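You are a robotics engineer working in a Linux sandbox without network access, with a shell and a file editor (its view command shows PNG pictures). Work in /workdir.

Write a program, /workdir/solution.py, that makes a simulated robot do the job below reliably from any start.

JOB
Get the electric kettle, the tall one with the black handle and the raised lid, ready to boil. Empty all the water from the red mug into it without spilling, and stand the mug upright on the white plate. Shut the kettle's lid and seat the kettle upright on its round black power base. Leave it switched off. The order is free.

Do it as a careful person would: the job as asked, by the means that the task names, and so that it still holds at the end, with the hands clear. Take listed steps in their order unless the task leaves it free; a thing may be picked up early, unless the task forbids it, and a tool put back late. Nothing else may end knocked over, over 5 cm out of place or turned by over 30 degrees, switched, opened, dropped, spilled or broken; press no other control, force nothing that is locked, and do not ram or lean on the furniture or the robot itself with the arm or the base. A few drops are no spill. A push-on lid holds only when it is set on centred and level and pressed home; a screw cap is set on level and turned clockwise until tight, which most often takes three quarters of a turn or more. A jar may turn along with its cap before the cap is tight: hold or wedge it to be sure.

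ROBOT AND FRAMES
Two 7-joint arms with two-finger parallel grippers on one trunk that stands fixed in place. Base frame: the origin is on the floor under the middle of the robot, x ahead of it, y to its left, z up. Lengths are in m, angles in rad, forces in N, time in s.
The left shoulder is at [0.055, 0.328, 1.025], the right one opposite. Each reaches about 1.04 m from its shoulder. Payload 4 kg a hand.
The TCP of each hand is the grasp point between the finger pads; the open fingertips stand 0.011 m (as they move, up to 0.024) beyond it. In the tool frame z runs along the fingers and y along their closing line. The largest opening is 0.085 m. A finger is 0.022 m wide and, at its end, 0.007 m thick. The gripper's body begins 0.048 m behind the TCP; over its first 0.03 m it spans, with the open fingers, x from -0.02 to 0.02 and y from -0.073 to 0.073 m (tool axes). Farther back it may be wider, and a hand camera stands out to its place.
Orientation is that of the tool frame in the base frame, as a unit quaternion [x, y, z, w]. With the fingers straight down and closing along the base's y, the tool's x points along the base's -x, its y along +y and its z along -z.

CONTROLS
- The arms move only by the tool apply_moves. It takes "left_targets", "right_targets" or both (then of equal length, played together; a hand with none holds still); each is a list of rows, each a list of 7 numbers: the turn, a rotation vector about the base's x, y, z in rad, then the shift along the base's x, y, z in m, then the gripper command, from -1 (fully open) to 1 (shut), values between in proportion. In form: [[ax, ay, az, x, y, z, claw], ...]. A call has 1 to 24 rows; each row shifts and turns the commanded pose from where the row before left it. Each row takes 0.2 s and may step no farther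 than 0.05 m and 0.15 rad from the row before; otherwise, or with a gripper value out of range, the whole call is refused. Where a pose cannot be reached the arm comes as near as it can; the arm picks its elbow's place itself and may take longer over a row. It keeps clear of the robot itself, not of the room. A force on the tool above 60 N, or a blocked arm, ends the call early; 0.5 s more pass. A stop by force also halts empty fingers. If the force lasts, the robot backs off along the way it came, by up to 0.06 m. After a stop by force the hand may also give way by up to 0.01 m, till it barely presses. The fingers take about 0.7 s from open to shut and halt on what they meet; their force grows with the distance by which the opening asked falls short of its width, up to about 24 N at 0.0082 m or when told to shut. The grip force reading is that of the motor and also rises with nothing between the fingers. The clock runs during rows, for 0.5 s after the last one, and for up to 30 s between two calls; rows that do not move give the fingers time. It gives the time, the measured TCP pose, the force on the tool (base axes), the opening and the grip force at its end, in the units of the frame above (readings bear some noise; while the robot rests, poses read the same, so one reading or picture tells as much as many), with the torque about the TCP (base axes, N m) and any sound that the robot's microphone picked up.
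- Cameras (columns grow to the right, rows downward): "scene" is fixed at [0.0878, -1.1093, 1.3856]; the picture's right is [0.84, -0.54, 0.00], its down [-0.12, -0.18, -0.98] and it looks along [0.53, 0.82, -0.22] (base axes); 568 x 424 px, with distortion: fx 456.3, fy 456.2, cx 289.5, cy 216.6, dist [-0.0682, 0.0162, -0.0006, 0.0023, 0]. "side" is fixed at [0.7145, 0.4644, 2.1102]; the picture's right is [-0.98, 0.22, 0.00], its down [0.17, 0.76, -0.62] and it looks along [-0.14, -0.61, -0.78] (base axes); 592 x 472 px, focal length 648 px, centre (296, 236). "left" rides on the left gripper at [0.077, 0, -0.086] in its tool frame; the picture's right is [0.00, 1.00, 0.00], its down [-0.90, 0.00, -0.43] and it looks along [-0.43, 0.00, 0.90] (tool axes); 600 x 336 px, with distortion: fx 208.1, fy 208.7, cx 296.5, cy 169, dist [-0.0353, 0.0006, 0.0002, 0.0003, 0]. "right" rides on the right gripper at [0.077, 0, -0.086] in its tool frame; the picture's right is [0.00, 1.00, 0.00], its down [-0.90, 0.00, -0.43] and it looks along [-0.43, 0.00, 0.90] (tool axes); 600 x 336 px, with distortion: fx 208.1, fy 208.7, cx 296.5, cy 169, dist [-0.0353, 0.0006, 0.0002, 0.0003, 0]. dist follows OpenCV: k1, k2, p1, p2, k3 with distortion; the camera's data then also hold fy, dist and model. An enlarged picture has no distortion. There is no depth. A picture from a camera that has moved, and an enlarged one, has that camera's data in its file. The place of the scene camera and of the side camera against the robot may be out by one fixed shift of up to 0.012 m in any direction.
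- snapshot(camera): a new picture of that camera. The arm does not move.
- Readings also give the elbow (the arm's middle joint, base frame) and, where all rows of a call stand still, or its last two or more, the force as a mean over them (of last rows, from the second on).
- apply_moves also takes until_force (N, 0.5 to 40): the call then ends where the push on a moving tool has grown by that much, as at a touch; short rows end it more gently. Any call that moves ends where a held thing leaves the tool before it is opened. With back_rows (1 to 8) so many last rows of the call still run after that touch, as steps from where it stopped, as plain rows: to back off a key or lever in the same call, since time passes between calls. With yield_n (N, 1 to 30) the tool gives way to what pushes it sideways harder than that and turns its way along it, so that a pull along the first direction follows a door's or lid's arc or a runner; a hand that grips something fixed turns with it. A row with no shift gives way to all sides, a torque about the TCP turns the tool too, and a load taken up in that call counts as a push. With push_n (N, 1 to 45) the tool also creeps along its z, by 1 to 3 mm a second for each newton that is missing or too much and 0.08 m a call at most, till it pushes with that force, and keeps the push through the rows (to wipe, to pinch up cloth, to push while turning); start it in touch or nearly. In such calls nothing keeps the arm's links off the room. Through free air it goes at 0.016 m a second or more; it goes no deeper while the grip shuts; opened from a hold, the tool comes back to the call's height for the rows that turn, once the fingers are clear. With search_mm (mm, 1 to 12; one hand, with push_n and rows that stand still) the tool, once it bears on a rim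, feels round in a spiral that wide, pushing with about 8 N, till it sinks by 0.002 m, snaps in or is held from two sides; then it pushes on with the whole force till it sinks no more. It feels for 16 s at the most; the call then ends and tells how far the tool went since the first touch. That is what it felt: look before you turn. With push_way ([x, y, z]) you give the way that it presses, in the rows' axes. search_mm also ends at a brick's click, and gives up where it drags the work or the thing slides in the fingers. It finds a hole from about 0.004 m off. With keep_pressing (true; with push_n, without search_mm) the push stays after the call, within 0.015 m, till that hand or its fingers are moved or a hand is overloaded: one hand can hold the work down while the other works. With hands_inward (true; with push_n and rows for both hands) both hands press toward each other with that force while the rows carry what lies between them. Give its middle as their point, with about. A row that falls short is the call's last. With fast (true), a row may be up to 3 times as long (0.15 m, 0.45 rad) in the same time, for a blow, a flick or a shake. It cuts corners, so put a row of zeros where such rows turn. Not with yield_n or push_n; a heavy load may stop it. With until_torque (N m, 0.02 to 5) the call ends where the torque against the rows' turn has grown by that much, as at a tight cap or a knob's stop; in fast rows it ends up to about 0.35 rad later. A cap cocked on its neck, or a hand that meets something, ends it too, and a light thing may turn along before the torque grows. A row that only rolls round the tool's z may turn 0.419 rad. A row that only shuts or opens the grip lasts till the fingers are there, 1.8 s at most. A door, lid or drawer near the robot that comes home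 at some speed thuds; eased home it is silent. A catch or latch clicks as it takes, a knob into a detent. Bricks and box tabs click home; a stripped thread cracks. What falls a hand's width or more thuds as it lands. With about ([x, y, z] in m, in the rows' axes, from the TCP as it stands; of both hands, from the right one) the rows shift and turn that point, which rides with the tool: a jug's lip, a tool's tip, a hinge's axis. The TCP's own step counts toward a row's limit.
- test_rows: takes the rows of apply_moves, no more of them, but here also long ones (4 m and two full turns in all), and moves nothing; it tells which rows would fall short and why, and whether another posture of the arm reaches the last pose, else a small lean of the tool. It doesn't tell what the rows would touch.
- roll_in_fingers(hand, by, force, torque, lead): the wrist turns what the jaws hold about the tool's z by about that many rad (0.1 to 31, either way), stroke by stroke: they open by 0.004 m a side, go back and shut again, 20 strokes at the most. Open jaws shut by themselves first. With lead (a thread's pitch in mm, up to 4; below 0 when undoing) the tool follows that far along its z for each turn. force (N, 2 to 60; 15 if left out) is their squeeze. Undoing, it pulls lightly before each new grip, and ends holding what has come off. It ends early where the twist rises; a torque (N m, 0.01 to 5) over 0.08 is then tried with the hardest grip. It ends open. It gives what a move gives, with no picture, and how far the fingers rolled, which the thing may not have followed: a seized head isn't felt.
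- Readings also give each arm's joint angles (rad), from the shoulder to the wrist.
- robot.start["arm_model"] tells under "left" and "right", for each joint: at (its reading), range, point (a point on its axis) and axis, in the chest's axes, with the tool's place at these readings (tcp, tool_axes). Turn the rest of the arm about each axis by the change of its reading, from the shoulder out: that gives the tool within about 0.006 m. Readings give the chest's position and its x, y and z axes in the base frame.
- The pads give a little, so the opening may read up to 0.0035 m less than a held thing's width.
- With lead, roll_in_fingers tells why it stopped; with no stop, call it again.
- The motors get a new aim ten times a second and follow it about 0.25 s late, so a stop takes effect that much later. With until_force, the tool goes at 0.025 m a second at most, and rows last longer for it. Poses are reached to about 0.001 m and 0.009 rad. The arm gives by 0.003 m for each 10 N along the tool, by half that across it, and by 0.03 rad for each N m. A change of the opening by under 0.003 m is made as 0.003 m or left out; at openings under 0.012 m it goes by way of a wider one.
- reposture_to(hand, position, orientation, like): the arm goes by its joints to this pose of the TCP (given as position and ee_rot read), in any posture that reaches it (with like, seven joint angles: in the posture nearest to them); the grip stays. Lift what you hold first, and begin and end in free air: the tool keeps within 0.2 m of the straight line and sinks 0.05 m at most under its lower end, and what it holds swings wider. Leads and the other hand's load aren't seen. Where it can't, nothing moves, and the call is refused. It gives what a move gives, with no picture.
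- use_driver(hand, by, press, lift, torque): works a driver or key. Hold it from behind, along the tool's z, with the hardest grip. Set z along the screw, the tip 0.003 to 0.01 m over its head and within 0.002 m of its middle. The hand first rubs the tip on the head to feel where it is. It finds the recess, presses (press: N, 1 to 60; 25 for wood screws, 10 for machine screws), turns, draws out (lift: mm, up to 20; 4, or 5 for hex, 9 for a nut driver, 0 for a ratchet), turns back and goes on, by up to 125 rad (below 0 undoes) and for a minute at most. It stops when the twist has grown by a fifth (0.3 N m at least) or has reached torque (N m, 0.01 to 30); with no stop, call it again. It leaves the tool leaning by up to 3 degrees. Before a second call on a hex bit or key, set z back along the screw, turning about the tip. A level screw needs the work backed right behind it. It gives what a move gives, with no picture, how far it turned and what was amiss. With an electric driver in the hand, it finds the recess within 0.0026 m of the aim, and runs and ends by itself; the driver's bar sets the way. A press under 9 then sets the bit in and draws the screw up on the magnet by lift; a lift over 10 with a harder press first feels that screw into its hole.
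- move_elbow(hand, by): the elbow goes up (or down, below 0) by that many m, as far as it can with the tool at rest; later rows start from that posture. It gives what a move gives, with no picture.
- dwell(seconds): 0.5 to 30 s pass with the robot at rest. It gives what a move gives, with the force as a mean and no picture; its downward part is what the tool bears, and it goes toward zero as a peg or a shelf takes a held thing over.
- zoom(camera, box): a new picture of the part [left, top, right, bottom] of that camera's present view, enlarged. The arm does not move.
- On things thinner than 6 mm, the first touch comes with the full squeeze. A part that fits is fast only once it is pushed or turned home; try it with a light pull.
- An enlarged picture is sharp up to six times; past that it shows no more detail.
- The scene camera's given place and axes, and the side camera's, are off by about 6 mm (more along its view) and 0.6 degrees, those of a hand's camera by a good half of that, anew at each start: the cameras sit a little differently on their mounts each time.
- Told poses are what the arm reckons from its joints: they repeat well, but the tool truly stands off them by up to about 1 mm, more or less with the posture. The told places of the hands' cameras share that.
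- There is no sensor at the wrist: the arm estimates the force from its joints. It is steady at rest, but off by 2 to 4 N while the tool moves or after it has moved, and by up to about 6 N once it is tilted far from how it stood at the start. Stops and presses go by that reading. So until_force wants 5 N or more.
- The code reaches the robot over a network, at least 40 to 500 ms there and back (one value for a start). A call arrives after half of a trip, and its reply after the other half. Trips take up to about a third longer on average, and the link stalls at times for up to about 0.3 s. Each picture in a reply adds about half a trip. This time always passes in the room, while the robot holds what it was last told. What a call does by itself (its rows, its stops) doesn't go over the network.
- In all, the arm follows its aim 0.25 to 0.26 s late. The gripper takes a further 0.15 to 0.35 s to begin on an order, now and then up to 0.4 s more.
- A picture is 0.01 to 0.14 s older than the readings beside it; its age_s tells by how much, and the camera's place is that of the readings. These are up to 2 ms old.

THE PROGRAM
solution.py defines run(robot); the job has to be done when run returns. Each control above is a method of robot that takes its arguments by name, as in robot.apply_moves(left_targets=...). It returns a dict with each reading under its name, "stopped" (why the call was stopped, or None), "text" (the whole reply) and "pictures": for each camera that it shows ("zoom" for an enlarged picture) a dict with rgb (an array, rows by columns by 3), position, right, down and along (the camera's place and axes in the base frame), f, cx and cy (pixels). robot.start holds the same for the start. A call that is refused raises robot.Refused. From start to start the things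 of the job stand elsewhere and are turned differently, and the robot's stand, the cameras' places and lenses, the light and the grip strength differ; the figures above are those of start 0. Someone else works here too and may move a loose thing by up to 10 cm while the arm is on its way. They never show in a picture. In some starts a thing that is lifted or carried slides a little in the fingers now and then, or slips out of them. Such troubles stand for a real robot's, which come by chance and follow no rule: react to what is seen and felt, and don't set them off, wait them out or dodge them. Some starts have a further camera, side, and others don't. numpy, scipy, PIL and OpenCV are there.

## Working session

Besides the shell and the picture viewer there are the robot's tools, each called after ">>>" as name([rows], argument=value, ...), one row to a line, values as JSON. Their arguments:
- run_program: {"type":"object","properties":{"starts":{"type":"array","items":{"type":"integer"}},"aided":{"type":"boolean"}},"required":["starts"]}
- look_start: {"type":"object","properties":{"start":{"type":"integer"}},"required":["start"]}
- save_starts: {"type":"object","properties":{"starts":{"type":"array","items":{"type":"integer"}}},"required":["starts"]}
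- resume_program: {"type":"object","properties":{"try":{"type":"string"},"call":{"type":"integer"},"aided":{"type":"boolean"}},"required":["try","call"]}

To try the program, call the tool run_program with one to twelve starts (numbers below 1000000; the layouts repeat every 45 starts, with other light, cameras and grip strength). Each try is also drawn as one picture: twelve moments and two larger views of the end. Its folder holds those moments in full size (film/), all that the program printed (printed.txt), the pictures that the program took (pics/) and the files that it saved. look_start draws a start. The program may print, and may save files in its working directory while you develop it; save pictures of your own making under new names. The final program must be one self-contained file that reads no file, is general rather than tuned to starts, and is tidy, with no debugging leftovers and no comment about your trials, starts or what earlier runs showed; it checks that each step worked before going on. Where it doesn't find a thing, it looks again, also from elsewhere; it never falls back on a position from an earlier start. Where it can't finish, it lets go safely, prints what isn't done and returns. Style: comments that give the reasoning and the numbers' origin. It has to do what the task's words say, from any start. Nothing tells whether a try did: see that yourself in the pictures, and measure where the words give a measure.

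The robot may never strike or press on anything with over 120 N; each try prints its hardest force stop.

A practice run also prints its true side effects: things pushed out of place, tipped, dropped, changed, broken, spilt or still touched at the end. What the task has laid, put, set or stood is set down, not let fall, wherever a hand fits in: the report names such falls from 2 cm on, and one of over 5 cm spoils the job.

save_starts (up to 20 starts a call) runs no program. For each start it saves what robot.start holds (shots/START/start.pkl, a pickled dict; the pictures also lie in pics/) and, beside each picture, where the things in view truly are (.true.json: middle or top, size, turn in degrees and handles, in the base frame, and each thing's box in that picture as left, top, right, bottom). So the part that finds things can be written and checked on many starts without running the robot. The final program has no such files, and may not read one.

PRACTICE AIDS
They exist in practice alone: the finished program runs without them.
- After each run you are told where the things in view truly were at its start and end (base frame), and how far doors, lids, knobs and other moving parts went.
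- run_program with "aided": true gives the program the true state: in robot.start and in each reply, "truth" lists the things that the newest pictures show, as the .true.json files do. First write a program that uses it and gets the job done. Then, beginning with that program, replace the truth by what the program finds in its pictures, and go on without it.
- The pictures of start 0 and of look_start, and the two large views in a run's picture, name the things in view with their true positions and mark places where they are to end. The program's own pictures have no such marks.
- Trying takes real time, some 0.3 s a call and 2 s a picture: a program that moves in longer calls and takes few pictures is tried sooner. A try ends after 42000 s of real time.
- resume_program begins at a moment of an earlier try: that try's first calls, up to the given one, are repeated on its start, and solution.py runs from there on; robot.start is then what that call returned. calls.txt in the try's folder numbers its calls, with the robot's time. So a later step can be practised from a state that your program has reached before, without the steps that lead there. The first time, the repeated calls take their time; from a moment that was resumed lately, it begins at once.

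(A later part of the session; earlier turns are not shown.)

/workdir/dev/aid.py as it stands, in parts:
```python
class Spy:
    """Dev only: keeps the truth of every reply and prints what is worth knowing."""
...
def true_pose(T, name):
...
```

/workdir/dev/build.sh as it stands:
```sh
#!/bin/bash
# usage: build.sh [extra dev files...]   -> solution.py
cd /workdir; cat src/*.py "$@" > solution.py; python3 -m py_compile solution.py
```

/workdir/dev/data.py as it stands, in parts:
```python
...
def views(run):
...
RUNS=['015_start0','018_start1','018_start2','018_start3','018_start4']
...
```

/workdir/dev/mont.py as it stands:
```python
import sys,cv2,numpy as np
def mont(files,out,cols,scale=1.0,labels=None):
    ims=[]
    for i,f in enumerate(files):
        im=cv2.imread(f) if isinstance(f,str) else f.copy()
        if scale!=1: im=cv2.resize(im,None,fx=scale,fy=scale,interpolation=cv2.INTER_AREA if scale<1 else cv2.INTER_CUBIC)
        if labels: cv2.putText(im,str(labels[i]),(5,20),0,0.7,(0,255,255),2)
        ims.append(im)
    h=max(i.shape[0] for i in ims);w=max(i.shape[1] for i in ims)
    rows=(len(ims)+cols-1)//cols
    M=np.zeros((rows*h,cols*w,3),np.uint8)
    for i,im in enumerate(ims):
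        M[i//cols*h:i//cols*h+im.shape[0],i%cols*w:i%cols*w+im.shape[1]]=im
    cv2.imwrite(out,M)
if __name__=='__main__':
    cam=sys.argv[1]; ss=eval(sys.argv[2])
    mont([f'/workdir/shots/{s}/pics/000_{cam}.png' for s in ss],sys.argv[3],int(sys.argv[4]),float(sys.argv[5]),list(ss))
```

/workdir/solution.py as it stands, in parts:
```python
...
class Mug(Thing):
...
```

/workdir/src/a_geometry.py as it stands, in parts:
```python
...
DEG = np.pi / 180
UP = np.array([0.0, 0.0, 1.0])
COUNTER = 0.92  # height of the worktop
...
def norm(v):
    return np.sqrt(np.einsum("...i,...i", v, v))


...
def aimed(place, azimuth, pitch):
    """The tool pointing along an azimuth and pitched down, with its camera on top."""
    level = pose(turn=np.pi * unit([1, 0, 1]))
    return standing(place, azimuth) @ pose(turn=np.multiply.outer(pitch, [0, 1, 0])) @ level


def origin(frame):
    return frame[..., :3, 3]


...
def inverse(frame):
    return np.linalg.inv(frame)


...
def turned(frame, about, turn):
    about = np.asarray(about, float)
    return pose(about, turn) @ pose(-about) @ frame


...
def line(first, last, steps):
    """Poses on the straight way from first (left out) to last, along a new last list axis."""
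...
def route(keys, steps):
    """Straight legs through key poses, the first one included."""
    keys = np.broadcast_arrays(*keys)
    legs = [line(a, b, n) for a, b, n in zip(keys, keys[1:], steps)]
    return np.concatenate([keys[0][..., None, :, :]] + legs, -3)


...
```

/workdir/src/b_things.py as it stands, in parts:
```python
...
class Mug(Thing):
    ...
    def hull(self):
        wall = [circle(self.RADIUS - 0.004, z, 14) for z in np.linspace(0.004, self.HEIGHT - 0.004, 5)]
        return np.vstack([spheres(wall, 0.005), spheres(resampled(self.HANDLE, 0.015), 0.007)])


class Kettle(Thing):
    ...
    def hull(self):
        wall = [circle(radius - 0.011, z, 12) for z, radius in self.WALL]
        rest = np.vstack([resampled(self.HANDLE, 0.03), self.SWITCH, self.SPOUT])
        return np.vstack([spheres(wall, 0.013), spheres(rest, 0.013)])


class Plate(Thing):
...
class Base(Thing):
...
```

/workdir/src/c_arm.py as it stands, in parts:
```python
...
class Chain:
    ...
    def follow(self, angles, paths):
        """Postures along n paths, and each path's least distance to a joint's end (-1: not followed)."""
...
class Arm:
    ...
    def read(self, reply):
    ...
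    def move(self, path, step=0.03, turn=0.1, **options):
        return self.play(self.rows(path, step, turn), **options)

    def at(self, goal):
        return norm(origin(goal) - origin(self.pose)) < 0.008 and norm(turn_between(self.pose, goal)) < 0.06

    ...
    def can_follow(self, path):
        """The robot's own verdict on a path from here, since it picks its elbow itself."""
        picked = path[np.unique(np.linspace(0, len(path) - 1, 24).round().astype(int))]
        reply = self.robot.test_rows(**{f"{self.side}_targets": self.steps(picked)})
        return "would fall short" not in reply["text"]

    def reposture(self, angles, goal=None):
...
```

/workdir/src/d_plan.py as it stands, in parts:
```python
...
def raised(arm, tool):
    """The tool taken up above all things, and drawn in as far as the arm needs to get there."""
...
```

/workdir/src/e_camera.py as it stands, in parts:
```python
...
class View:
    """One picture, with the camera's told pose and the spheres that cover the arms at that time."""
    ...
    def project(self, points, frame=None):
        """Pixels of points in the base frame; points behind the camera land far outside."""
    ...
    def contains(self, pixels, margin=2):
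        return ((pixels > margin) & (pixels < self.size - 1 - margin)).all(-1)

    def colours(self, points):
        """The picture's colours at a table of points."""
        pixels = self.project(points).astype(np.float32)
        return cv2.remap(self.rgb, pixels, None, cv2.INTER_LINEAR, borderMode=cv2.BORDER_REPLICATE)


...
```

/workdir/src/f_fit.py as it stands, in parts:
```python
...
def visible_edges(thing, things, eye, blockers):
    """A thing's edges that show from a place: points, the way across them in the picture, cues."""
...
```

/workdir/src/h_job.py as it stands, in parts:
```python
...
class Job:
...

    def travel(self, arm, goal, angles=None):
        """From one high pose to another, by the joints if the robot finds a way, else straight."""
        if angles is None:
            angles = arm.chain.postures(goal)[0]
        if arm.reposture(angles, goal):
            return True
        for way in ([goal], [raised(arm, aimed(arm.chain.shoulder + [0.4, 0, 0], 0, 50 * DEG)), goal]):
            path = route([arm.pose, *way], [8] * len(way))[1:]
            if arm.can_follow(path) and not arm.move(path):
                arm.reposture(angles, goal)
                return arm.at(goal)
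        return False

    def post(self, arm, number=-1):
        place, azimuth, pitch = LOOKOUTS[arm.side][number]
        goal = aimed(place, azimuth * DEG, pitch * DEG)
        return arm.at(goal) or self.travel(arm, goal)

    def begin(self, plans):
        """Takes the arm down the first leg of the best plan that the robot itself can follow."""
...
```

```bash
cd /workdir && cat >> src/e_camera.py <<'E'


class Camera:
    """A camera on a hand or in the room, with the error of its told pose as far as that is known."""

    def __init__(self, robot, name, arms):
        self.robot, self.name, self.arms = robot, name, arms
        self.arm = next((arm for arm in arms if arm.side == name), None)
        self.error = np.zeros(6)  # a shift and a turn, in its own axes
        # The spreads of that error are those that the robot's description gives.
        self.spread = np.array([2, 2, 4, 5, 5, 5] if self.arm else [9, 9, 12, 10, 10, 10]) / 1000
        self.trusted = self.arm is not None
        self.first = View(self, robot.start["pictures"][name], np.zeros((0, 4)))
        self.mount = inverse(self.arm.pose) @ self.first.told if self.arm else self.first.told

    @property
    def pose(self):
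        told = self.arm.pose @ self.mount if self.arm else self.mount
        return told @ pose(self.error[:3], self.error[3:])

    def blockers(self):
        return np.vstack([arm.hull() for arm in self.arms])

    def wide(self):
        return View(self, self.robot.snapshot(camera=self.name)["pictures"][self.name], self.blockers())

    def close_up(self, points, margin):
        """An enlarged picture of these points and of a margin round them."""
        frame, size = self.pose, self.first.size
        pixels = self.first.project(points, frame)
        margin = margin * self.first.focal / norm(points - origin(frame)).min()
        low, high = np.maximum(pixels.min(0) - margin, 0), np.minimum(pixels.max(0) + margin, size)
        half = size / 2 * np.clip(((high - low) / size).max(), 1 / 6, 1)  # past six times it shows no more
        middle = np.clip((low + high) / 2, half, size - half)
        box = np.rint(np.r_[middle - half, middle + half]).astype(int).tolist()
        return View(self, self.robot.zoom(camera=self.name, box=box)["pictures"]["zoom"], self.blockers())
E
cat > dev/det.py <<'E'
import sys; sys.path.insert(0,'/workdir/dev')
from data import *
CELL=0.003
GRID=np.stack(np.meshgrid(np.arange(0.25,1.15,CELL),np.arange(-1.05,0.45,CELL),COUNTER,indexing='ij'),-1)[:,:,0]
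def votes(view,radius,height,cue):
    pts=GRID+height*UP
    col=view.colours(pts); ins=view.contains(view.project(pts))
    level=col@CUES[cue].astype(np.float32); br=25+cv2.blur(col.mean(2),(7,7))
    gx=cv2.Sobel(level,cv2.CV_32F,0,1)/4/br; gy=cv2.Sobel(level,cv2.CV_32F,1,0)/4/br
    m=ins/(np.hypot(gx,gy)+0.1)
    n=int(radius/CELL)+3; x,y=np.mgrid[-n:n+1,-n:n+1]*CELL; r=np.hypot(x,y)+1e-9
    band=np.exp(-0.5*((r-radius)/0.002)**2); band/=band.sum()
    return cv2.filter2D(gx*m,-1,band*x/r)+cv2.filter2D(gy*m,-1,band*y/r), cv2.filter2D(ins.astype(float),-1,band)
MARK={'mug':(.0385,.0966,WHITE),'kettle':(.0525,.215,DARK),'plate':(.0997,.0208,WHITE),'power base':(.0774,.02,DARK)}
ims=[]
for r in RUNS:
    V=views(r); T=V[29].e['T']
    for ids in ([0,25],[0,5,10,25]):
      out=''
      for t in (Mug(),Kettle(),Plate(),Base()):
        tr=origin(true_pose(T,t.name)); t0=time.time()
        vs=[votes(V[i],*MARK[t.name]) for i in ids]
        S=sum(v[0] for v in vs)/(0.5+sum(v[1] for v in vs))
        if len(ids)==4 and r in RUNS[:2]: ims.append(cv2.applyColorMap(np.clip(S*400,0,255).astype(np.uint8)[::-1,::-1],cv2.COLORMAP_JET))
        out+=' | '+t.name[:5]
        for k in range(3):
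            i=np.unravel_index(S.argmax(),S.shape); d=norm((GRID[i]-tr)[:2]); out+=' %.2f(%s)'%(S[i],'%.0f'%(d*1000) if d<.03 else '-'); S[norm(GRID-GRID[i])<0.04]=-1
      print(r,len(ids),out,'%.2fs'%(time.time()-t0))
mont(ims,'/workdir/v/a.png',4,0.8)
E
python3 dev/det.py
```

```text
015_start0 2  | mug 0.35(-) 0.32(8) 0.30(-) | kettl 0.30(-) 0.30(-) 0.28(-) | plate 0.44(6) 0.18(-) 0.15(-) | power 0.32(28) 0.26(-) 0.24(-) 0.13s
015_start0 4  | mug 0.37(-) 0.37(-) 0.36(8) | kettl 0.32(-) 0.27(12) 0.27(-) | plate 0.56(5) 0.15(-) 0.14(-) | power 0.39(22) 0.27(-) 0.21(-) 0.23s
018_start1 2  | mug 0.36(-) 0.26(-) 0.26(-) | kettl 0.31(3) 0.28(-) 0.20(-) | plate 0.45(2) 0.20(-) 0.14(-) | power 0.37(9) 0.24(-) 0.21(-) 0.15s
018_start1 4  | mug 0.39(-) 0.30(4) 0.28(-) | kettl 0.33(3) 0.18(-) 0.17(-) | plate 0.51(2) 0.14(-) 0.12(-) | power 0.31(9) 0.19(-) 0.17(-) 0.28s
018_start2 2  | mug 0.36(-) 0.33(-) 0.26(-) | kettl 0.46(3) 0.27(-) 0.27(-) | plate 0.50(6) 0.19(-) 0.17(-) | power 0.37(6) 0.26(-) 0.23(-) 0.12s
018_start2 4  | mug 0.39(-) 0.32(4) 0.31(-) | kettl 0.44(3) 0.21(-) 0.19(-) | plate 0.57(6) 0.15(-) 0.15(-) | power 0.46(5) 0.20(-) 0.20(-) 0.30s
018_start3 2  | mug 0.46(0) 0.33(-) 0.29(-) | kettl 0.41(2) 0.24(-) 0.23(-) | plate 0.57(5) 0.16(-) 0.15(-) | power 0.30(14) 0.28(-) 0.27(-) 0.12s
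018_start3 4  | mug 0.46(0) 0.31(-) 0.25(-) | kettl 0.41(2) 0.18(-) 0.18(-) | plate 0.61(3) 0.13(-) 0.13(-) | power 0.35(14) 0.19(-) 0.18(-) 0.28s
018_start4 2  | mug 0.34(-) 0.31(-) 0.29(10) | kettl 0.35(6) 0.30(-) 0.26(-) | plate 0.45(7) 0.20(-) 0.16(-) | power 0.27(-) 0.26(-) 0.24(10) 0.15s
018_start4 4  | mug 0.35(-) 0.27(8) 0.26(-) | kettl 0.24(6) 0.22(-) 0.19(-) | plate 0.48(10) 0.15(-) 0.14(-) | power 0.25(18) 0.19(-) 0.17(-) 0.29s
```

```bash
cd /workdir && cat > dev/det.py <<'E'
import sys; sys.path.insert(0,'/workdir/dev')
from data import *
CELL=0.003
GRID=np.stack(np.meshgrid(np.arange(0.25,1.15,CELL),np.arange(-1.05,0.45,CELL),COUNTER,indexing='ij'),-1)[:,:,0]
def votes(view,radius,height,cue,fill):
    pts=GRID+height*UP
    col=view.colours(pts); ins=view.contains(view.project(pts))
    grey=col.mean(2)
    level=col@CUES[cue].astype(np.float32); br=25+cv2.blur(grey,(7,7))
    gx=cv2.Sobel(level,cv2.CV_32F,0,1)/4/br; gy=cv2.Sobel(level,cv2.CV_32F,1,0)/4/br
    m=ins/(np.hypot(gx,gy)+0.1)
    n=int(1.4*radius/CELL); x,y=np.mgrid[-n:n+1,-n:n+1]*CELL; r=np.hypot(x,y)+1e-9
    band=np.exp(-0.5*((r-radius)/0.002)**2); band/=band.sum()
    rim=cv2.filter2D(gx*m,-1,band*x/r)+cv2.filter2D(gy*m,-1,band*y/r)
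    rel=grey/np.median(view.rgb.mean(2))
    if fill==RED: tint=np.clip(4*(col[...,0]/(col.sum(2)+30)-0.45),0,1); disc=(r<1.4*radius)*1.; g=4
    elif fill==WHITE: tint=np.clip(rel-1,0,1); disc=(r<0.9*radius)*1.; g=1
    else: tint=np.clip(2*(1-rel),0,1); disc=(r<0.9*radius)*1.; g=1
    f=np.minimum(g*cv2.filter2D(tint*ins,-1,disc/disc.sum()),1)
    return cv2.dilate(rim*(0.15+f),np.ones((3,3))), cv2.filter2D(ins.astype(float),-1,band)
MARK={'mug':(.0385,.0966,WHITE,RED),'kettle':(.0525,.215,DARK,DARK),'plate':(.0997,.0208,WHITE,WHITE),'power base':(.0774,.02,DARK,DARK)}
ims=[]
for r in RUNS:
    V=views(r); T=V[29].e['T']
    for ids in ([0,25],[0,5,10,25]):
      out=''
      for t in (Mug(),Kettle(),Plate(),Base()):
        tr=origin(true_pose(T,t.name)); t0=time.time()
        vs=[votes(V[i],*MARK[t.name]) for i in ids]
        S=sum(v[0] for v in vs)/(0.5+sum(v[1] for v in vs))
        if len(ids)==4 and r in RUNS[::4]: ims.append(cv2.applyColorMap(np.clip(S*600,0,255).astype(np.uint8)[::-1,::-1],cv2.COLORMAP_JET))
        out+=' | '+t.name[:5]
        for k in range(3):
            i=np.unravel_index(S.argmax(),S.shape); d=norm((GRID[i]-tr)[:2]); out+=' %.2f(%s)'%(S[i],'%.0f'%(d*1000) if d<.04 else '%.2f,%.2f'%tuple(GRID[i][:2]) if k==0 else '-'); S[norm(GRID-GRID[i])<0.04]=-1
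      print(r,len(ids),out,'%.2fs'%(time.time()-t0))
mont(ims,'/workdir/v/a.png',4,0.8)
E
python3 dev/det.py
```

```text
015_start0 2  | mug 0.11(4) 0.05(-) 0.05(-) | kettl 0.31(0.68,-0.48) 0.30(-) 0.25(-) | plate 0.64(2) 0.17(-) 0.15(-) | power 0.33(25) 0.29(-) 0.25(-) 0.19s
015_start0 4  | mug 0.11(3) 0.06(-) 0.06(-) | kettl 0.29(0.67,-0.47) 0.27(-) 0.27(11) | plate 0.77(2) 0.17(-) 0.15(-) | power 0.41(24) 0.29(-) 0.22(-) 0.37s
018_start1 2  | mug 0.07(39) 0.06(-) 0.05(2) | kettl 0.55(3) 0.31(-) 0.20(-) | plate 0.48(2) 0.16(-) 0.14(-) | power 0.41(9) 0.25(-) 0.24(-) 0.19s
018_start1 4  | mug 0.09(2) 0.06(-) 0.05(-) | kettl 0.48(3) 0.21(-) 0.18(-) | plate 0.48(1) 0.18(-) 0.15(-) | power 0.37(5) 0.19(-) 0.19(-) 0.37s
018_start2 2  | mug 0.06(1) 0.05(-) 0.05(-) | kettl 0.55(2) 0.33(-) 0.25(-) | plate 0.51(6) 0.14(-) 0.14(-) | power 0.46(9) 0.28(-) 0.24(-) 0.19s
018_start2 4  | mug 0.10(1) 0.06(-) 0.05(-) | kettl 0.51(3) 0.21(-) 0.21(-) | plate 0.63(6) 0.16(-) 0.16(-) | power 0.54(6) 0.21(-) 0.20(-) 0.34s
018_start3 2  | mug 0.13(4) 0.06(-) 0.05(-) | kettl 0.49(5) 0.22(-) 0.22(-) | plate 0.64(3) 0.16(-) 0.15(-) | power 0.31(10) 0.30(-) 0.26(-) 0.18s
018_start3 4  | mug 0.13(3) 0.05(-) 0.04(-) | kettl 0.45(2) 0.21(-) 0.19(-) | plate 0.70(1) 0.16(-) 0.15(-) | power 0.41(9) 0.22(-) 0.20(-) 0.34s
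018_start4 2  | mug 0.07(6) 0.05(-) 0.05(-) | kettl 0.56(6) 0.30(-) 0.27(-) | plate 0.63(6) 0.15(-) 0.14(-) | power 0.29(7) 0.26(-) 0.25(-) 0.18s
018_start4 4  | mug 0.12(7) 0.06(-) 0.05(-) | kettl 0.47(6) 0.20(-) 0.19(-) | plate 0.71(9) 0.14(-) 0.14(-) | power 0.29(13) 0.20(-) 0.19(-) 0.35s
```

View /workdir/v/a.png

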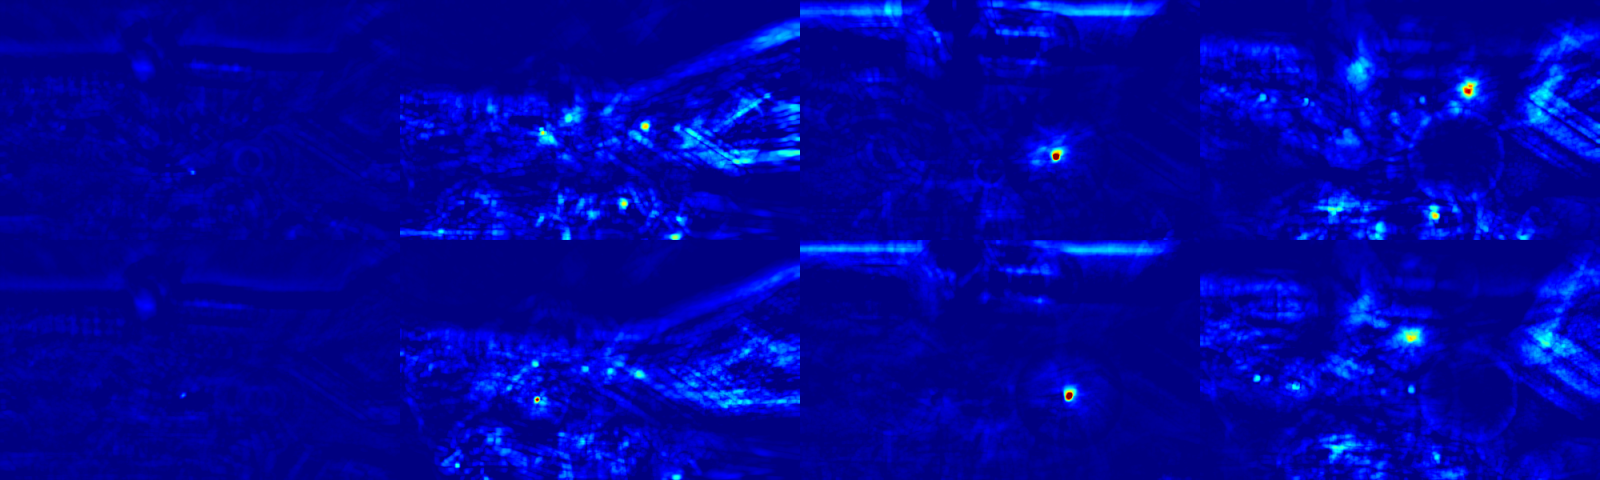

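```bash
cd /workdir && python3 - <<'E'
import re
s=open('src/h_job.py').read()
a=s.index('    def travel('); b=s.index('    def post(')
s=s[:a]+'''    def travel(self, arm, goal, angles=None):
        """From one high pose to another: straight if that ends in the posture wanted, else by the joints."""
        path = line(arm.pose, goal, 12)
        postures, slack = arm.chain.follow(arm.angles[None], path[None])
        direct = slack[0] > 0.1 and (angles is None or np.abs(postures[0, -1] - angles).max() < 0.8)
        if direct and arm.can_follow(path) and not arm.move(goal, step=0.04, turn=0.13) and arm.at(goal):
            return True
        if angles is None:
            angles = arm.chain.postures(goal)[0]
        if arm.reposture(angles, goal):
            return True
        for way in ([goal], [raised(arm, aimed(arm.chain.shoulder + [0.4, 0, 0], 0, 50 * DEG)), goal]):
            path = route([arm.pose, *way], [8] * len(way))[1:]
            if arm.can_follow(path) and not arm.move(path):
                arm.reposture(angles, goal)
                return arm.at(goal)
        return False

'''+s[b:]
open('src/h_job.py','w').write(s)
E
cat > dev/survey_only.py <<'E'


import pickle
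class Eyes:
    def __init__(s, *a): pass
def run(robot):
    import sys, traceback
    real = sys.stdout; sys.stdout = open('out.txt', 'w'); log = []
    try:
        spy = Spy(robot); job = Job(spy); cams = {n: Camera(spy, n, job.arms) for n in robot.start['pictures']}
        def note(v, what):
            log.append(dict(side=v.camera.name, what=what, T={k: v for k, v in spy.T.items() if 'kettle' in k or k in ('mug', 'side plate')},
                            arms={a.side: (a.pose, a.angles, a.gap, None) for a in job.arms}, n=spy.n))
        def shoot(name):
            c = cams[name]; note(c.wide(), 'survey')
            for t in job.things:
                t.pose = true_pose(spy.T, t.name)
                pts = visible_edges(t, job.things if job.base.pose is not None else [], origin(c.pose), c.blockers())[0]
                pts = pts[c.first.contains(c.first.project(pts, c.pose))]
                if len(pts) > 20: note(c.close_up(pts, 0.025 if c.arm else 0.04), 'survey ' + t.name)
        for arm in job.arms:
            arm.move(raised(arm, turned(arm.pose, origin(arm.pose), [0, -25 * DEG, 0])), step=0.04)
        job.post(job.left); print(spy.t, job.left.angles)
        for k in (2, 0, 1):
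            job.post(job.right, k); print(spy.t, job.right.angles); shoot('right')
            if k == 2:
                for n in cams:
                    if n != 'right': shoot(n)
    except Exception: traceback.print_exc(file=sys.stdout)
    finally:
        pickle.dump(log, open('log.pkl', 'wb')); sys.stdout.close(); sys.stdout = real
E
dev/build.sh dev/aid.py dev/survey_only.py
```

```text
(no output)
```

>>> run_program(starts=[5,6,8,9,11,13,19,23,25,36,37,39], aided=true)

```text
start 5: the program ran to its end; ended at 42 s after 39 calls; force stops 0; side effects: none; picture: runs/021_start5/film.png
truly, at the start (base frame, m): mug middle [0.619, -0.161, 0.967], turned -86.0 degrees; electric kettle middle [0.615, 0.065, 1.031], turned 80.0 degrees; side plate middle [0.636, -0.393, 0.93], turned -76.0 degrees; kettle lid middle [0.618, 0.084, 1.195], turned to 81.9 degrees (shut 0.0, open 82.0); kettle base middle [0.939, -0.388, 0.931], turned 7.0 degrees; hob screw middle [0.686, 0.35, 0.923], turned -87.0 degrees; kettle switch middle [0.627, 0.131, 0.942], turned to -0.0 degrees (shut 0.0, open 14.0); hob screw middle [0.69, 0.44, 0.928], turned -90.0 degrees; hob screw middle [0.712, 0.382, 0.923], turned 47.0 degrees; insulating tape middle [0.7, 0.22, 0.929], turned -90.0 degrees; tool drawer middle [0.615, 0.419, 0.774], slid to 0.0 (shut 0.0, open 0.42)
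truly, at the end (base frame, m): mug middle [0.619, -0.161, 0.967], turned -86.0 degrees; electric kettle middle [0.615, 0.065, 1.031], turned 80.0 degrees; side plate middle [0.636, -0.393, 0.93], turned -76.0 degrees; kettle lid middle [0.618, 0.084, 1.195], turned to 81.9 degrees (shut 0.0, open 82.0); kettle base middle [0.939, -0.388, 0.931], turned 7.0 degrees
truly, parts that move: kettle lid turns from 0 (shut) to 82 (open) degrees: 81.9 at the start, 81.9 to 81.9 on the way, 81.9 at the end; kettle switch turns from 0 (shut) to 14 (open) degrees: -0 at the start, -0 to -0 on the way, -0 at the end; tool drawer slides from 0 (shut) to 420 (open) mm: 0 at the start, 0 to 0 on the way, 0 at the end; microwave door turns from 0 (shut) to 95 (open) degrees: 0 at the start, 0 to 0 on the way, 0 at the end

start 6: the program ran to its end; ended at 34 s after 39 calls; force stops 0; side effects: none; picture: runs/021_start6/film.png
truly, at the start (base frame, m): mug middle [0.55, -0.27, 0.967], turned -6.0 degrees; electric kettle middle [0.596, -0.041, 1.031], turned 20.0 degrees; side plate middle [0.534, -0.458, 0.93], turned 80.0 degrees; kettle lid middle [0.615, -0.034, 1.195], turned to 81.9 degrees (shut 0.0, open 82.0); kettle base middle [0.767, -0.614, 0.931], turned -64.0 degrees; hob screw middle [0.59, 0.34, 0.928], turned -90.0 degrees; hob screw middle [0.586, 0.25, 0.923], turned -87.0 degrees; hob screw middle [0.612, 0.282, 0.923], turned 47.0 degrees; blanking cap middle [0.62, 0.47, 0.944], turned -90.0 degrees; gas union middle [0.62, 0.47, 0.935], turned -90.0 degrees; insulating tape middle [0.6, 0.12, 0.929], turned -90.0 degrees; tool drawer middle [0.515, 0.319, 0.774], slid to 0.0 (shut 0.0, open 0.42); cross-head screwdriver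 middle [0.55, 0.68, 0.934], turned 86.0 degrees; screw dish middle [0.72, 0.32, 0.933], turned -90.0 degrees; kettle cord middle [0.722, -0.373, 0.928]; hob screw middle [0.724, 0.335, 0.927], turned 48.0 degrees
truly, at the end (base frame, m): mug middle [0.55, -0.27, 0.967], turned -6.0 degrees; electric kettle middle [0.596, -0.041, 1.031], turned 20.0 degrees; side plate middle [0.534, -0.458, 0.93], turned 80.0 degrees; kettle lid middle [0.615, -0.034, 1.195], turned to 81.9 degrees (shut 0.0, open 82.0); kettle base middle [0.767, -0.614, 0.931], turned -64.0 degrees; blanking cap middle [0.62, 0.47, 0.944], turned -90.0 degrees
truly, parts that move: kettle lid turns from 0 (shut) to 82 (open) degrees: 81.9 at the start, 81.9 to 81.9 on the way, 81.9 at the end; tool drawer slides from 0 (shut) to 420 (open) mm: 0 at the start, 0 to 0 on the way, 0 at the end

start 8: the program ran to its end; ended at 37 s after 38 calls; force stops 0; side effects: none; picture: runs/021_start8/film.png
truly, at the start (base frame, m): mug middle [0.457, -0.471, 0.967], turned -138.0 degrees; electric kettle middle [0.512, -0.254, 1.031], turned 5.0 degrees; side plate middle [0.436, -0.734, 0.93], turned 11.0 degrees; kettle lid middle [0.532, -0.252, 1.195], turned to 81.9 degrees (shut 0.0, open 82.0); kettle base middle [0.76, -0.835, 0.931], turned -96.0 degrees; cross-head screwdriver middle [0.45, 0.48, 0.934], turned 86.0 degrees; blanking cap middle [0.52, 0.27, 0.944], turned -90.0 degrees; gas union middle [0.52, 0.27, 0.935], turned -90.0 degrees; kettle switch middle [0.579, -0.249, 0.942], turned to -0.0 degrees (shut 0.0, open 14.0); pliers middle [0.521, 0.498, 0.928], turned -81.0 degrees; detail brush middle [0.59, 0.315, 0.928], turned -114.0 degrees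; hob screw middle [0.49, 0.14, 0.928], turned -90.0 degrees; insulating tape middle [0.5, -0.08, 0.929], turned -90.0 degrees; hob screw middle [0.512, 0.082, 0.923], turned 47.0 degrees; wire brush middle [0.598, 0.57, 0.94], turned -79.0 degrees; hob screw middle [0.486, 0.05, 0.923], turned -87.0 degrees
truly, at the end (base frame, m): mug middle [0.457, -0.471, 0.967], turned -138.0 degrees; electric kettle middle [0.512, -0.254, 1.031], turned 5.0 degrees; side plate middle [0.436, -0.734, 0.93], turned 11.0 degrees; kettle lid middle [0.532, -0.252, 1.195], turned to 81.9 degrees (shut 0.0, open 82.0); kettle base middle [0.76, -0.835, 0.931], turned -96.0 degrees; blanking cap middle [0.52, 0.27, 0.944], turned -90.0 degrees; gas union middle [0.52, 0.27, 0.935], turned -90.0 degrees; cross-head screwdriver middle [0.45, 0.48, 0.934], turned 86.0 degrees; detail brush middle [0.59, 0.315, 0.928], turned -114.0 degrees
truly, parts that move: kettle lid turns from 0 (shut) to 82 (open) degrees: 81.9 at the start, 81.9 to 81.9 on the way, 81.9 at the end; kettle switch turns from 0 (shut) to 14 (open) degrees: -0 at the start, -0 to -0 on the way, -0 at the end

start 9: the program ran to its end; ended at 31 s after 37 calls; force stops 0; side effects: none; picture: runs/021_start9/film.png
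truly, at the start (base frame, m): mug middle [0.517, -0.263, 0.967], turned 3.0 degrees; electric kettle middle [0.58, -0.013, 1.031], turned -105.0 degrees; side plate middle [0.557, -0.507, 0.93], turned 25.0 degrees; kettle lid middle [0.575, -0.032, 1.195], turned to 81.9 degrees (shut 0.0, open 82.0); kettle base middle [0.803, -0.379, 0.931], turned 3.0 degrees; hob screw middle [0.586, 0.3, 0.923], turned -87.0 degrees; hob screw middle [0.59, 0.39, 0.928], turned -90.0 degrees; hob screw middle [0.612, 0.332, 0.923], turned 47.0 degrees; insulating tape middle [0.6, 0.17, 0.929], turned -90.0 degrees; kettle switch middle [0.563, -0.078, 0.942], turned to -0.0 degrees (shut 0.0, open 14.0); tool drawer middle [0.515, 0.369, 0.774], slid to 0.0 (shut 0.0, open 0.42); screw dish middle [0.72, 0.37, 0.933], turned -90.0 degrees; hob screw middle [0.73, 0.356, 0.932], turned -90.0 degrees; hob screw middle [0.724, 0.385, 0.927], turned 48.0 degrees; kettle cord middle [0.734, -0.262, 0.928]; cooker knob middle [0.725, 0.2, 0.931], turned 178.0 degrees
truly, at the end (base frame, m): mug middle [0.517, -0.263, 0.967], turned 3.0 degrees; electric kettle middle [0.58, -0.013, 1.031], turned -105.0 degrees; side plate middle [0.557, -0.507, 0.93], turned 25.0 degrees; kettle lid middle [0.575, -0.032, 1.195], turned to 81.9 degrees (shut 0.0, open 82.0); kettle base middle [0.803, -0.379, 0.931], turned 3.0 degrees
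truly, parts that move: kettle lid turns from 0 (shut) to 82 (open) degrees: 81.9 at the start, 81.9 to 81.9 on the way, 81.9 at the end; kettle switch turns from 0 (shut) to 14 (open) degrees: -0 at the start, -0 to -0 on the way, -0 at the end; tool drawer slides from 0 (shut) to 420 (open) mm: 0 at the start, 0 to 0 on the way, 0 at the end; microwave door turns from 0 (shut) to 95 (open) degrees: 0 at the start, 0 to 0 on the way, 0 at the end

start 11: the program ran to its end; ended at 40 s after 39 calls; force stops 0; side effects: none; picture: runs/021_start11/film.png
truly, at the start (base frame, m): mug middle [0.504, -0.21, 0.967], turned -122.0 degrees; electric kettle middle [0.645, 0.008, 1.031], turned 113.0 degrees; side plate middle [0.552, -0.466, 0.93], turned 111.0 degrees; kettle lid middle [0.637, 0.025, 1.195], turned to 81.9 degrees (shut 0.0, open 82.0); kettle base middle [0.84, -0.334, 0.931], turned -107.0 degrees; hob screw middle [0.586, 0.3, 0.923], turned -87.0 degrees; hob screw middle [0.59, 0.39, 0.928], turned -90.0 degrees; hob screw middle [0.612, 0.332, 0.923], turned 47.0 degrees; insulating tape middle [0.6, 0.17, 0.929], turned -90.0 degrees; blanking cap middle [0.62, 0.52, 0.944], turned -90.0 degrees; gas union middle [0.62, 0.52, 0.935], turned -90.0 degrees; tool drawer middle [0.515, 0.369, 0.774], slid to 0.0 (shut 0.0, open 0.42); screw dish middle [0.72, 0.37, 0.933], turned -90.0 degrees; kettle switch middle [0.619, 0.069, 0.942], turned to 0.0 degrees (shut 0.0, open 14.0); hob screw middle [0.724, 0.385, 0.927], turned 48.0 degrees; cooker knob middle [0.725, 0.2, 0.931], turned 178.0 degrees
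truly, at the end (base frame, m): mug middle [0.504, -0.21, 0.967], turned -122.0 degrees; electric kettle middle [0.645, 0.008, 1.031], turned 113.0 degrees; side plate middle [0.552, -0.466, 0.93], turned 111.0 degrees; kettle lid middle [0.637, 0.025, 1.195], turned to 81.9 degrees (shut 0.0, open 82.0); kettle base middle [0.84, -0.334, 0.931], turned -107.0 degrees
truly, parts that move: kettle lid turns from 0 (shut) to 82 (open) degrees: 81.9 at the start, 81.9 to 81.9 on the way, 81.9 at the end; tool drawer slides from 0 (shut) to 420 (open) mm: 0 at the start, 0 to 0 on the way, 0 at the end; kettle switch turns from 0 (shut) to 14 (open) degrees: 0 at the start, 0 to 0 on the way, 0 at the end; microwave door turns from 0 (shut) to 95 (open) degrees: 0 at the start, 0 to 0 on the way, 0 at the end

start 13: the program ran to its end; ended at 45 s after 39 calls; force stops 0; side effects: none; picture: runs/021_start13/film.png
truly, at the start (base frame, m): mug middle [0.53, -0.262, 0.967], turned -95.0 degrees; electric kettle middle [0.552, -0.035, 1.031], turned -94.0 degrees; side plate middle [0.514, -0.522, 0.93], turned -161.0 degrees; kettle lid middle [0.551, -0.055, 1.195], turned to 81.9 degrees (shut 0.0, open 82.0); kettle base middle [0.711, -0.387, 0.937], turned 100.0 degrees; hob screw middle [0.54, 0.34, 0.928], turned -90.0 degrees; hob screw middle [0.536, 0.25, 0.923], turned -87.0 degrees; hob screw middle [0.562, 0.282, 0.923], turned 47.0 degrees; blanking cap middle [0.57, 0.47, 0.944], turned -90.0 degrees; gas union middle [0.57, 0.47, 0.935], turned -90.0 degrees; insulating tape middle [0.55, 0.12, 0.929], turned -90.0 degrees; kettle switch middle [0.547, -0.102, 0.942], turned to -0.0 degrees (shut 0.0, open 14.0);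 screw dish middle [0.67, 0.32, 0.933], turned -90.0 degrees; hob screw middle [0.674, 0.335, 0.927], turned 48.0 degrees; hob screw middle [0.68, 0.306, 0.932], turned -90.0 degrees; tool drawer middle [0.465, 0.319, 0.774], slid to 0.0 (shut 0.0, open 0.42)
truly, at the end (base frame, m): mug middle [0.53, -0.262, 0.967], turned -95.0 degrees; electric kettle middle [0.552, -0.035, 1.031], turned -94.0 degrees; side plate middle [0.514, -0.522, 0.93], turned -161.0 degrees; kettle lid middle [0.551, -0.055, 1.195], turned to 81.9 degrees (shut 0.0, open 82.0); kettle base middle [0.711, -0.387, 0.937], turned 100.0 degrees; blanking cap middle [0.57, 0.47, 0.944], turned -90.0 degrees; gas union middle [0.57, 0.47, 0.935], turned -90.0 degrees
truly, parts that move: kettle lid turns from 0 (shut) to 82 (open) degrees: 81.9 at the start, 81.9 to 81.9 on the way, 81.9 at the end; kettle switch turns from 0 (shut) to 14 (open) degrees: -0 at the start, -0 to -0 on the way, -0 at the end; tool drawer slides from 0 (shut) to 420 (open) mm: 0 at the start, 0 to 0 on the way, 0 at the end; microwave door turns from 0 (shut) to 95 (open) degrees: 0 at the start, 0 to 0 on the way, 0 at the end

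start 19: the program ran to its end; ended at 23 s after 39 calls; force stops 0; side effects: none; picture: runs/021_start19/film.png
truly, at the start (base frame, m): mug middle [0.544, -0.287, 0.967], turned -5.0 degrees; electric kettle middle [0.598, -0.077, 1.031], turned -45.0 degrees; side plate middle [0.549, -0.519, 0.93], turned -118.0 degrees; kettle lid middle [0.612, -0.09, 1.195], turned to 81.9 degrees (shut 0.0, open 82.0); kettle base middle [0.881, -0.627, 0.931], turned -78.0 degrees; hob screw middle [0.59, 0.34, 0.928], turned -90.0 degrees; hob screw middle [0.586, 0.25, 0.923], turned -87.0 degrees; hob screw middle [0.612, 0.282, 0.923], turned 47.0 degrees; blanking cap middle [0.62, 0.47, 0.944], turned -90.0 degrees; gas union middle [0.62, 0.47, 0.935], turned -90.0 degrees; insulating tape middle [0.6, 0.12, 0.929], turned -90.0 degrees; tool drawer middle [0.515, 0.319, 0.774], slid to 0.0 (shut 0.0, open 0.42); hob screw middle [0.704, 0.32, 0.932], turned -90.0 degrees; cross-head screwdriver middle [0.55, 0.68, 0.934], turned 86.0 degrees; screw dish middle [0.72, 0.32, 0.933], turned -90.0 degrees; hob screw middle [0.724, 0.335, 0.927], turned 48.0 degrees
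truly, at the end (base frame, m): mug middle [0.544, -0.287, 0.967], turned -5.0 degrees; electric kettle middle [0.598, -0.077, 1.031], turned -45.0 degrees; side plate middle [0.549, -0.519, 0.93], turned -118.0 degrees; kettle lid middle [0.612, -0.09, 1.195], turned to 81.9 degrees (shut 0.0, open 82.0); kettle base middle [0.881, -0.627, 0.931], turned -78.0 degrees; blanking cap middle [0.62, 0.47, 0.944], turned -90.0 degrees
truly, parts that move: kettle lid turns from 0 (shut) to 82 (open) degrees: 81.9 at the start, 81.9 to 81.9 on the way, 81.9 at the end; tool drawer slides from 0 (shut) to 420 (open) mm: 0 at the start, 0 to 0 on the way, 0 at the end

start 23: the program ran to its end; ended at 42 s after 39 calls; force stops 0; side effects: none; picture: runs/021_start23/film.png
truly, at the start (base frame, m): mug middle [0.531, -0.365, 0.967], turned 129.0 degrees; electric kettle middle [0.613, -0.04, 1.031], turned -107.0 degrees; side plate middle [0.648, -0.597, 0.93], turned 167.0 degrees; kettle lid middle [0.608, -0.059, 1.195], turned to 81.9 degrees (shut 0.0, open 82.0); kettle base middle [0.815, -0.404, 0.935], turned 160.0 degrees; hob screw middle [0.59, 0.34, 0.928], turned -90.0 degrees; hob screw middle [0.586, 0.25, 0.923], turned -87.0 degrees; hob screw middle [0.612, 0.282, 0.923], turned 47.0 degrees; blanking cap middle [0.62, 0.47, 0.944], turned -90.0 degrees; gas union middle [0.62, 0.47, 0.935], turned -90.0 degrees; kettle switch middle [0.594, -0.104, 0.942], turned to -0.0 degrees (shut 0.0, open 14.0); insulating tape middle [0.6, 0.12, 0.929], turned -90.0 degrees; tool drawer middle [0.515, 0.319, 0.774], slid to 0.0 (shut 0.0, open 0.42); cross-head screwdriver middle [0.55, 0.68, 0.934], turned 86.0 degrees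; screw dish middle [0.72, 0.32, 0.933], turned -90.0 degrees; hob screw middle [0.724, 0.335, 0.927], turned 48.0 degrees
truly, at the end (base frame, m): mug middle [0.531, -0.365, 0.967], turned 129.0 degrees; electric kettle middle [0.613, -0.04, 1.031], turned -107.0 degrees; side plate middle [0.648, -0.597, 0.93], turned 167.0 degrees; kettle lid middle [0.608, -0.059, 1.195], turned to 81.9 degrees (shut 0.0, open 82.0); kettle base middle [0.815, -0.404, 0.935], turned 160.0 degrees; blanking cap middle [0.62, 0.47, 0.944], turned -90.0 degrees
truly, parts that move: kettle lid turns from 0 (shut) to 82 (open) degrees: 81.9 at the start, 81.9 to 81.9 on the way, 81.9 at the end; kettle switch turns from 0 (shut) to 14 (open) degrees: -0 at the start, -0 to -0 on the way, -0 at the end; tool drawer slides from 0 (shut) to 420 (open) mm: 0 at the start, 0 to 0 on the way, 0 at the end

start 25: the program ran to its end; ended at 35 s after 38 calls; force stops 0; side effects: none; picture: runs/021_start25/film.png
truly, at the start (base frame, m): mug middle [0.462, -0.013, 0.967], turned 88.0 degrees; electric kettle middle [0.603, -0.025, 1.031], turned -88.0 degrees; side plate middle [0.521, -0.491, 0.93], turned -166.0 degrees; kettle lid middle [0.605, -0.045, 1.195], turned to 81.9 degrees (shut 0.0, open 82.0); kettle base middle [0.786, -0.505, 0.931], turned 177.0 degrees; hob screw middle [0.536, 0.3, 0.923], turned -87.0 degrees; hob screw middle [0.54, 0.39, 0.928], turned -90.0 degrees; hob screw middle [0.562, 0.332, 0.923], turned 47.0 degrees; insulating tape middle [0.55, 0.17, 0.929], turned -90.0 degrees; blanking cap middle [0.57, 0.52, 0.944], turned -90.0 degrees; gas union middle [0.57, 0.52, 0.935], turned -90.0 degrees; hob screw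 middle [0.654, 0.37, 0.932], turned -90.0 degrees; screw dish middle [0.67, 0.37, 0.933], turned -90.0 degrees; hob screw middle [0.674, 0.385, 0.927], turned 48.0 degrees; tool drawer middle [0.465, 0.369, 0.774], slid to 0.0 (shut 0.0, open 0.42); kettle switch middle [0.606, -0.092, 0.942], turned to -0.0 degrees (shut 0.0, open 14.0)
truly, at the end (base frame, m): mug middle [0.462, -0.013, 0.967], turned 88.0 degrees; electric kettle middle [0.603, -0.025, 1.031], turned -88.0 degrees; side plate middle [0.521, -0.491, 0.93], turned -166.0 degrees; kettle lid middle [0.605, -0.045, 1.195], turned to 81.9 degrees (shut 0.0, open 82.0); kettle base middle [0.786, -0.505, 0.931], turned 177.0 degrees; blanking cap middle [0.57, 0.52, 0.944], turned -90.0 degrees
truly, parts that move: kettle lid turns from 0 (shut) to 82 (open) degrees: 81.9 at the start, 81.9 to 81.9 on the way, 81.9 at the end; tool drawer slides from 0 (shut) to 420 (open) mm: 0 at the start, 0 to 0 on the way, 0 at the end; kettle switch turns from 0 (shut) to 14 (open) degrees: -0 at the start, -0 to -0 on the way, -0 at the end; microwave door turns from 0 (shut) to 95 (open) degrees: 0 at the start, 0 to 0 on the way, 0 at the end

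start 36: the program ran to its end; ended at 27 s after 37 calls; force stops 0; side effects: none; picture: runs/021_start36/film.png
truly, at the start (base frame, m): mug middle [0.653, -0.181, 0.967], turned 131.0 degrees; electric kettle middle [0.638, 0.042, 1.031], turned -120.0 degrees; side plate middle [0.682, -0.476, 0.93], turned 82.0 degrees; kettle lid middle [0.629, 0.025, 1.195], turned to 81.9 degrees (shut 0.0, open 82.0); kettle base middle [0.825, -0.451, 0.943], turned 118.0 degrees; hob screw middle [0.686, 0.35, 0.923], turned -87.0 degrees; hob screw middle [0.69, 0.44, 0.928], turned -90.0 degrees; hob screw middle [0.712, 0.382, 0.923], turned 47.0 degrees; insulating tape middle [0.7, 0.22, 0.929], turned -90.0 degrees; kettle switch middle [0.604, -0.016, 0.942], turned to -0.0 degrees (shut 0.0, open 14.0); tool drawer middle [0.615, 0.419, 0.774], slid to 0.0 (shut 0.0, open 0.42)
truly, at the end (base frame, m): mug middle [0.653, -0.181, 0.967], turned 131.0 degrees; electric kettle middle [0.638, 0.042, 1.031], turned -120.0 degrees; side plate middle [0.682, -0.476, 0.93], turned 82.0 degrees; kettle lid middle [0.629, 0.025, 1.195], turned to 81.9 degrees (shut 0.0, open 82.0); kettle base middle [0.825, -0.451, 0.943], turned 118.0 degrees
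truly, parts that move: kettle lid turns from 0 (shut) to 82 (open) degrees: 81.9 at the start, 81.9 to 81.9 on the way, 81.9 at the end; kettle switch turns from 0 (shut) to 14 (open) degrees: -0 at the start, -0 to -0 on the way, -0 at the end; tool drawer slides from 0 (shut) to 420 (open) mm: 0 at the start, 0 to 0 on the way, 0 at the end; microwave door turns from 0 (shut) to 95 (open) degrees: 0 at the start, 0 to 0 on the way, 0 at the end

start 37: the program ran to its end; ended at 36 s after 39 calls; force stops 0; side effects: none; picture: runs/021_start37/film.png
truly, at the start (base frame, m): mug middle [0.709, -0.194, 0.968], turned 94.0 degrees; electric kettle middle [0.571, -0.188, 1.031], turned 96.0 degrees; side plate middle [0.612, -0.656, 0.93], turned 5.0 degrees; kettle lid middle [0.569, -0.169, 1.195], turned to 81.9 degrees (shut 0.0, open 82.0); kettle base middle [0.895, -0.474, 0.931], turned -92.0 degrees; cross-head screwdriver middle [0.6, 0.53, 0.934], turned 86.0 degrees; kettle switch middle [0.564, -0.122, 0.942], turned to -0.0 degrees (shut 0.0, open 14.0); blanking cap middle [0.67, 0.32, 0.944], turned -90.0 degrees; gas union middle [0.67, 0.32, 0.935], turned -90.0 degrees; hob screw middle [0.64, 0.19, 0.928], turned -90.0 degrees; hob screw middle [0.662, 0.132, 0.923], turned 47.0 degrees; hob screw middle [0.636, 0.1, 0.923], turned -87.0 degrees; pliers middle [0.671, 0.548, 0.928], turned -81.0 degrees; detail brush middle [0.74, 0.365, 0.928], turned -114.0 degrees; tool drawer middle [0.565, 0.169, 0.774], slid to 0.0 (shut 0.0, open 0.42)
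truly, at the end (base frame, m): mug middle [0.709, -0.194, 0.968], turned 94.0 degrees; electric kettle middle [0.571, -0.188, 1.031], turned 96.0 degrees; side plate middle [0.612, -0.656, 0.93], turned 5.0 degrees; kettle lid middle [0.569, -0.169, 1.195], turned to 81.9 degrees (shut 0.0, open 82.0); kettle base middle [0.895, -0.474, 0.931], turned -92.0 degrees; blanking cap middle [0.67, 0.32, 0.944], turned -90.0 degrees; kettle switch middle [0.564, -0.122, 0.942], turned to -0.0 degrees (shut 0.0, open 14.0); cross-head screwdriver middle [0.6, 0.53, 0.934], turned 86.0 degrees
truly, parts that move: kettle lid turns from 0 (shut) to 82 (open) degrees: 81.9 at the start, 81.9 to 81.9 on the way, 81.9 at the end; kettle switch turns from 0 (shut) to 14 (open) degrees: -0 at the start, -0 to -0 on the way, -0 at the end; tool drawer slides from 0 (shut) to 420 (open) mm: 0 at the start, 0 to 0 on the way, 0 at the end

start 39: the program ran to its end; ended at 25 s after 38 calls; force stops 0; side effects: none; picture: runs/021_start39/film.png
truly, at the start (base frame, m): mug middle [0.457, -0.091, 0.967], turned -90.0 degrees; electric kettle middle [0.58, -0.012, 1.031], turned -90.0 degrees; side plate middle [0.509, -0.326, 0.93], turned 176.0 degrees; kettle lid middle [0.581, -0.032, 1.195], turned to 81.9 degrees (shut 0.0, open 82.0); kettle base middle [0.756, -0.326, 0.942], turned 66.0 degrees; hob screw middle [0.536, 0.3, 0.923], turned -87.0 degrees; hob screw middle [0.54, 0.39, 0.928], turned -90.0 degrees; hob screw middle [0.562, 0.332, 0.923], turned 47.0 degrees; insulating tape middle [0.55, 0.17, 0.929], turned -90.0 degrees; hob screw middle [0.654, 0.37, 0.932], turned -90.0 degrees; screw dish middle [0.67, 0.37, 0.933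], turned -90.0 degrees; hob screw middle [0.68, 0.356, 0.932], turned -90.0 degrees; hob screw middle [0.674, 0.385, 0.927], turned 48.0 degrees; tool drawer middle [0.465, 0.369, 0.774], slid to 0.0 (shut 0.0, open 0.42); kettle switch middle [0.58, -0.079, 0.942], turned to -0.0 degrees (shut 0.0, open 14.0); cooker knob middle [0.675, 0.2, 0.931], turned 178.0 degrees
truly, at the end (base frame, m): mug middle [0.457, -0.091, 0.967], turned -90.0 degrees; electric kettle middle [0.58, -0.012, 1.031], turned -90.0 degrees; side plate middle [0.509, -0.326, 0.93], turned 176.0 degrees; kettle lid middle [0.581, -0.032, 1.195], turned to 81.9 degrees (shut 0.0, open 82.0); kettle base middle [0.756, -0.326, 0.942], turned 66.0 degrees
truly, parts that move: kettle lid turns from 0 (shut) to 82 (open) degrees: 81.9 at the start, 81.9 to 81.9 on the way, 81.9 at the end; tool drawer slides from 0 (shut) to 420 (open) mm: 0 at the start, 0 to 0 on the way, 0 at the end; kettle switch turns from 0 (shut) to 14 (open) degrees: -0 at the start, -0 to -0 on the way, -0 at the end; microwave door turns from 0 (shut) to 95 (open) degrees: 0 at the start, 0 to 0 on the way, 0 at the end
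```

```bash
cd /workdir; cat runs/021_start5/out.txt | cut -c1-200; cat runs/021_start19/out.txt | cut -c1-200; python3 - <<'E'
import sys; sys.path.insert(0,'/workdir/dev')
from data import *
ims=[]
for s in (8,23,25,36,37,39):
    V=views(f'021_start{s}'); ims+=[v.rgb[:,:,::-1].astype(np.uint8) for v in V if v.e['what']=='survey' and v.camera.name=='right']
mont(ims,'/workdir/v/a.png',3,0.8)
E
```

```text
17.4 [-1.143  0.36  -0.672  1.14  -1.007  1.665  1.456]
23.3 [ 1.222 -0.656  1.412  1.058 -0.127  1.452  0.906]
35.0 [ 0.382 -0.22   0.243  1.283  0.136  1.381 -0.108]
40.0 [ 0.784  0.335 -0.468  0.904  1.267  1.854 -1.309]
9.8 [-1.148  0.36  -0.681  1.141 -1.004  1.66   1.45 ]
15.2 [ 1.227 -0.66   1.408  1.054 -0.122  1.457  0.902]
19.6 [ 0.382 -0.222  0.239  1.283  0.143  1.377 -0.105]
22.4 [ 0.777  0.33  -0.475  0.911  1.262  1.848 -1.318]
```

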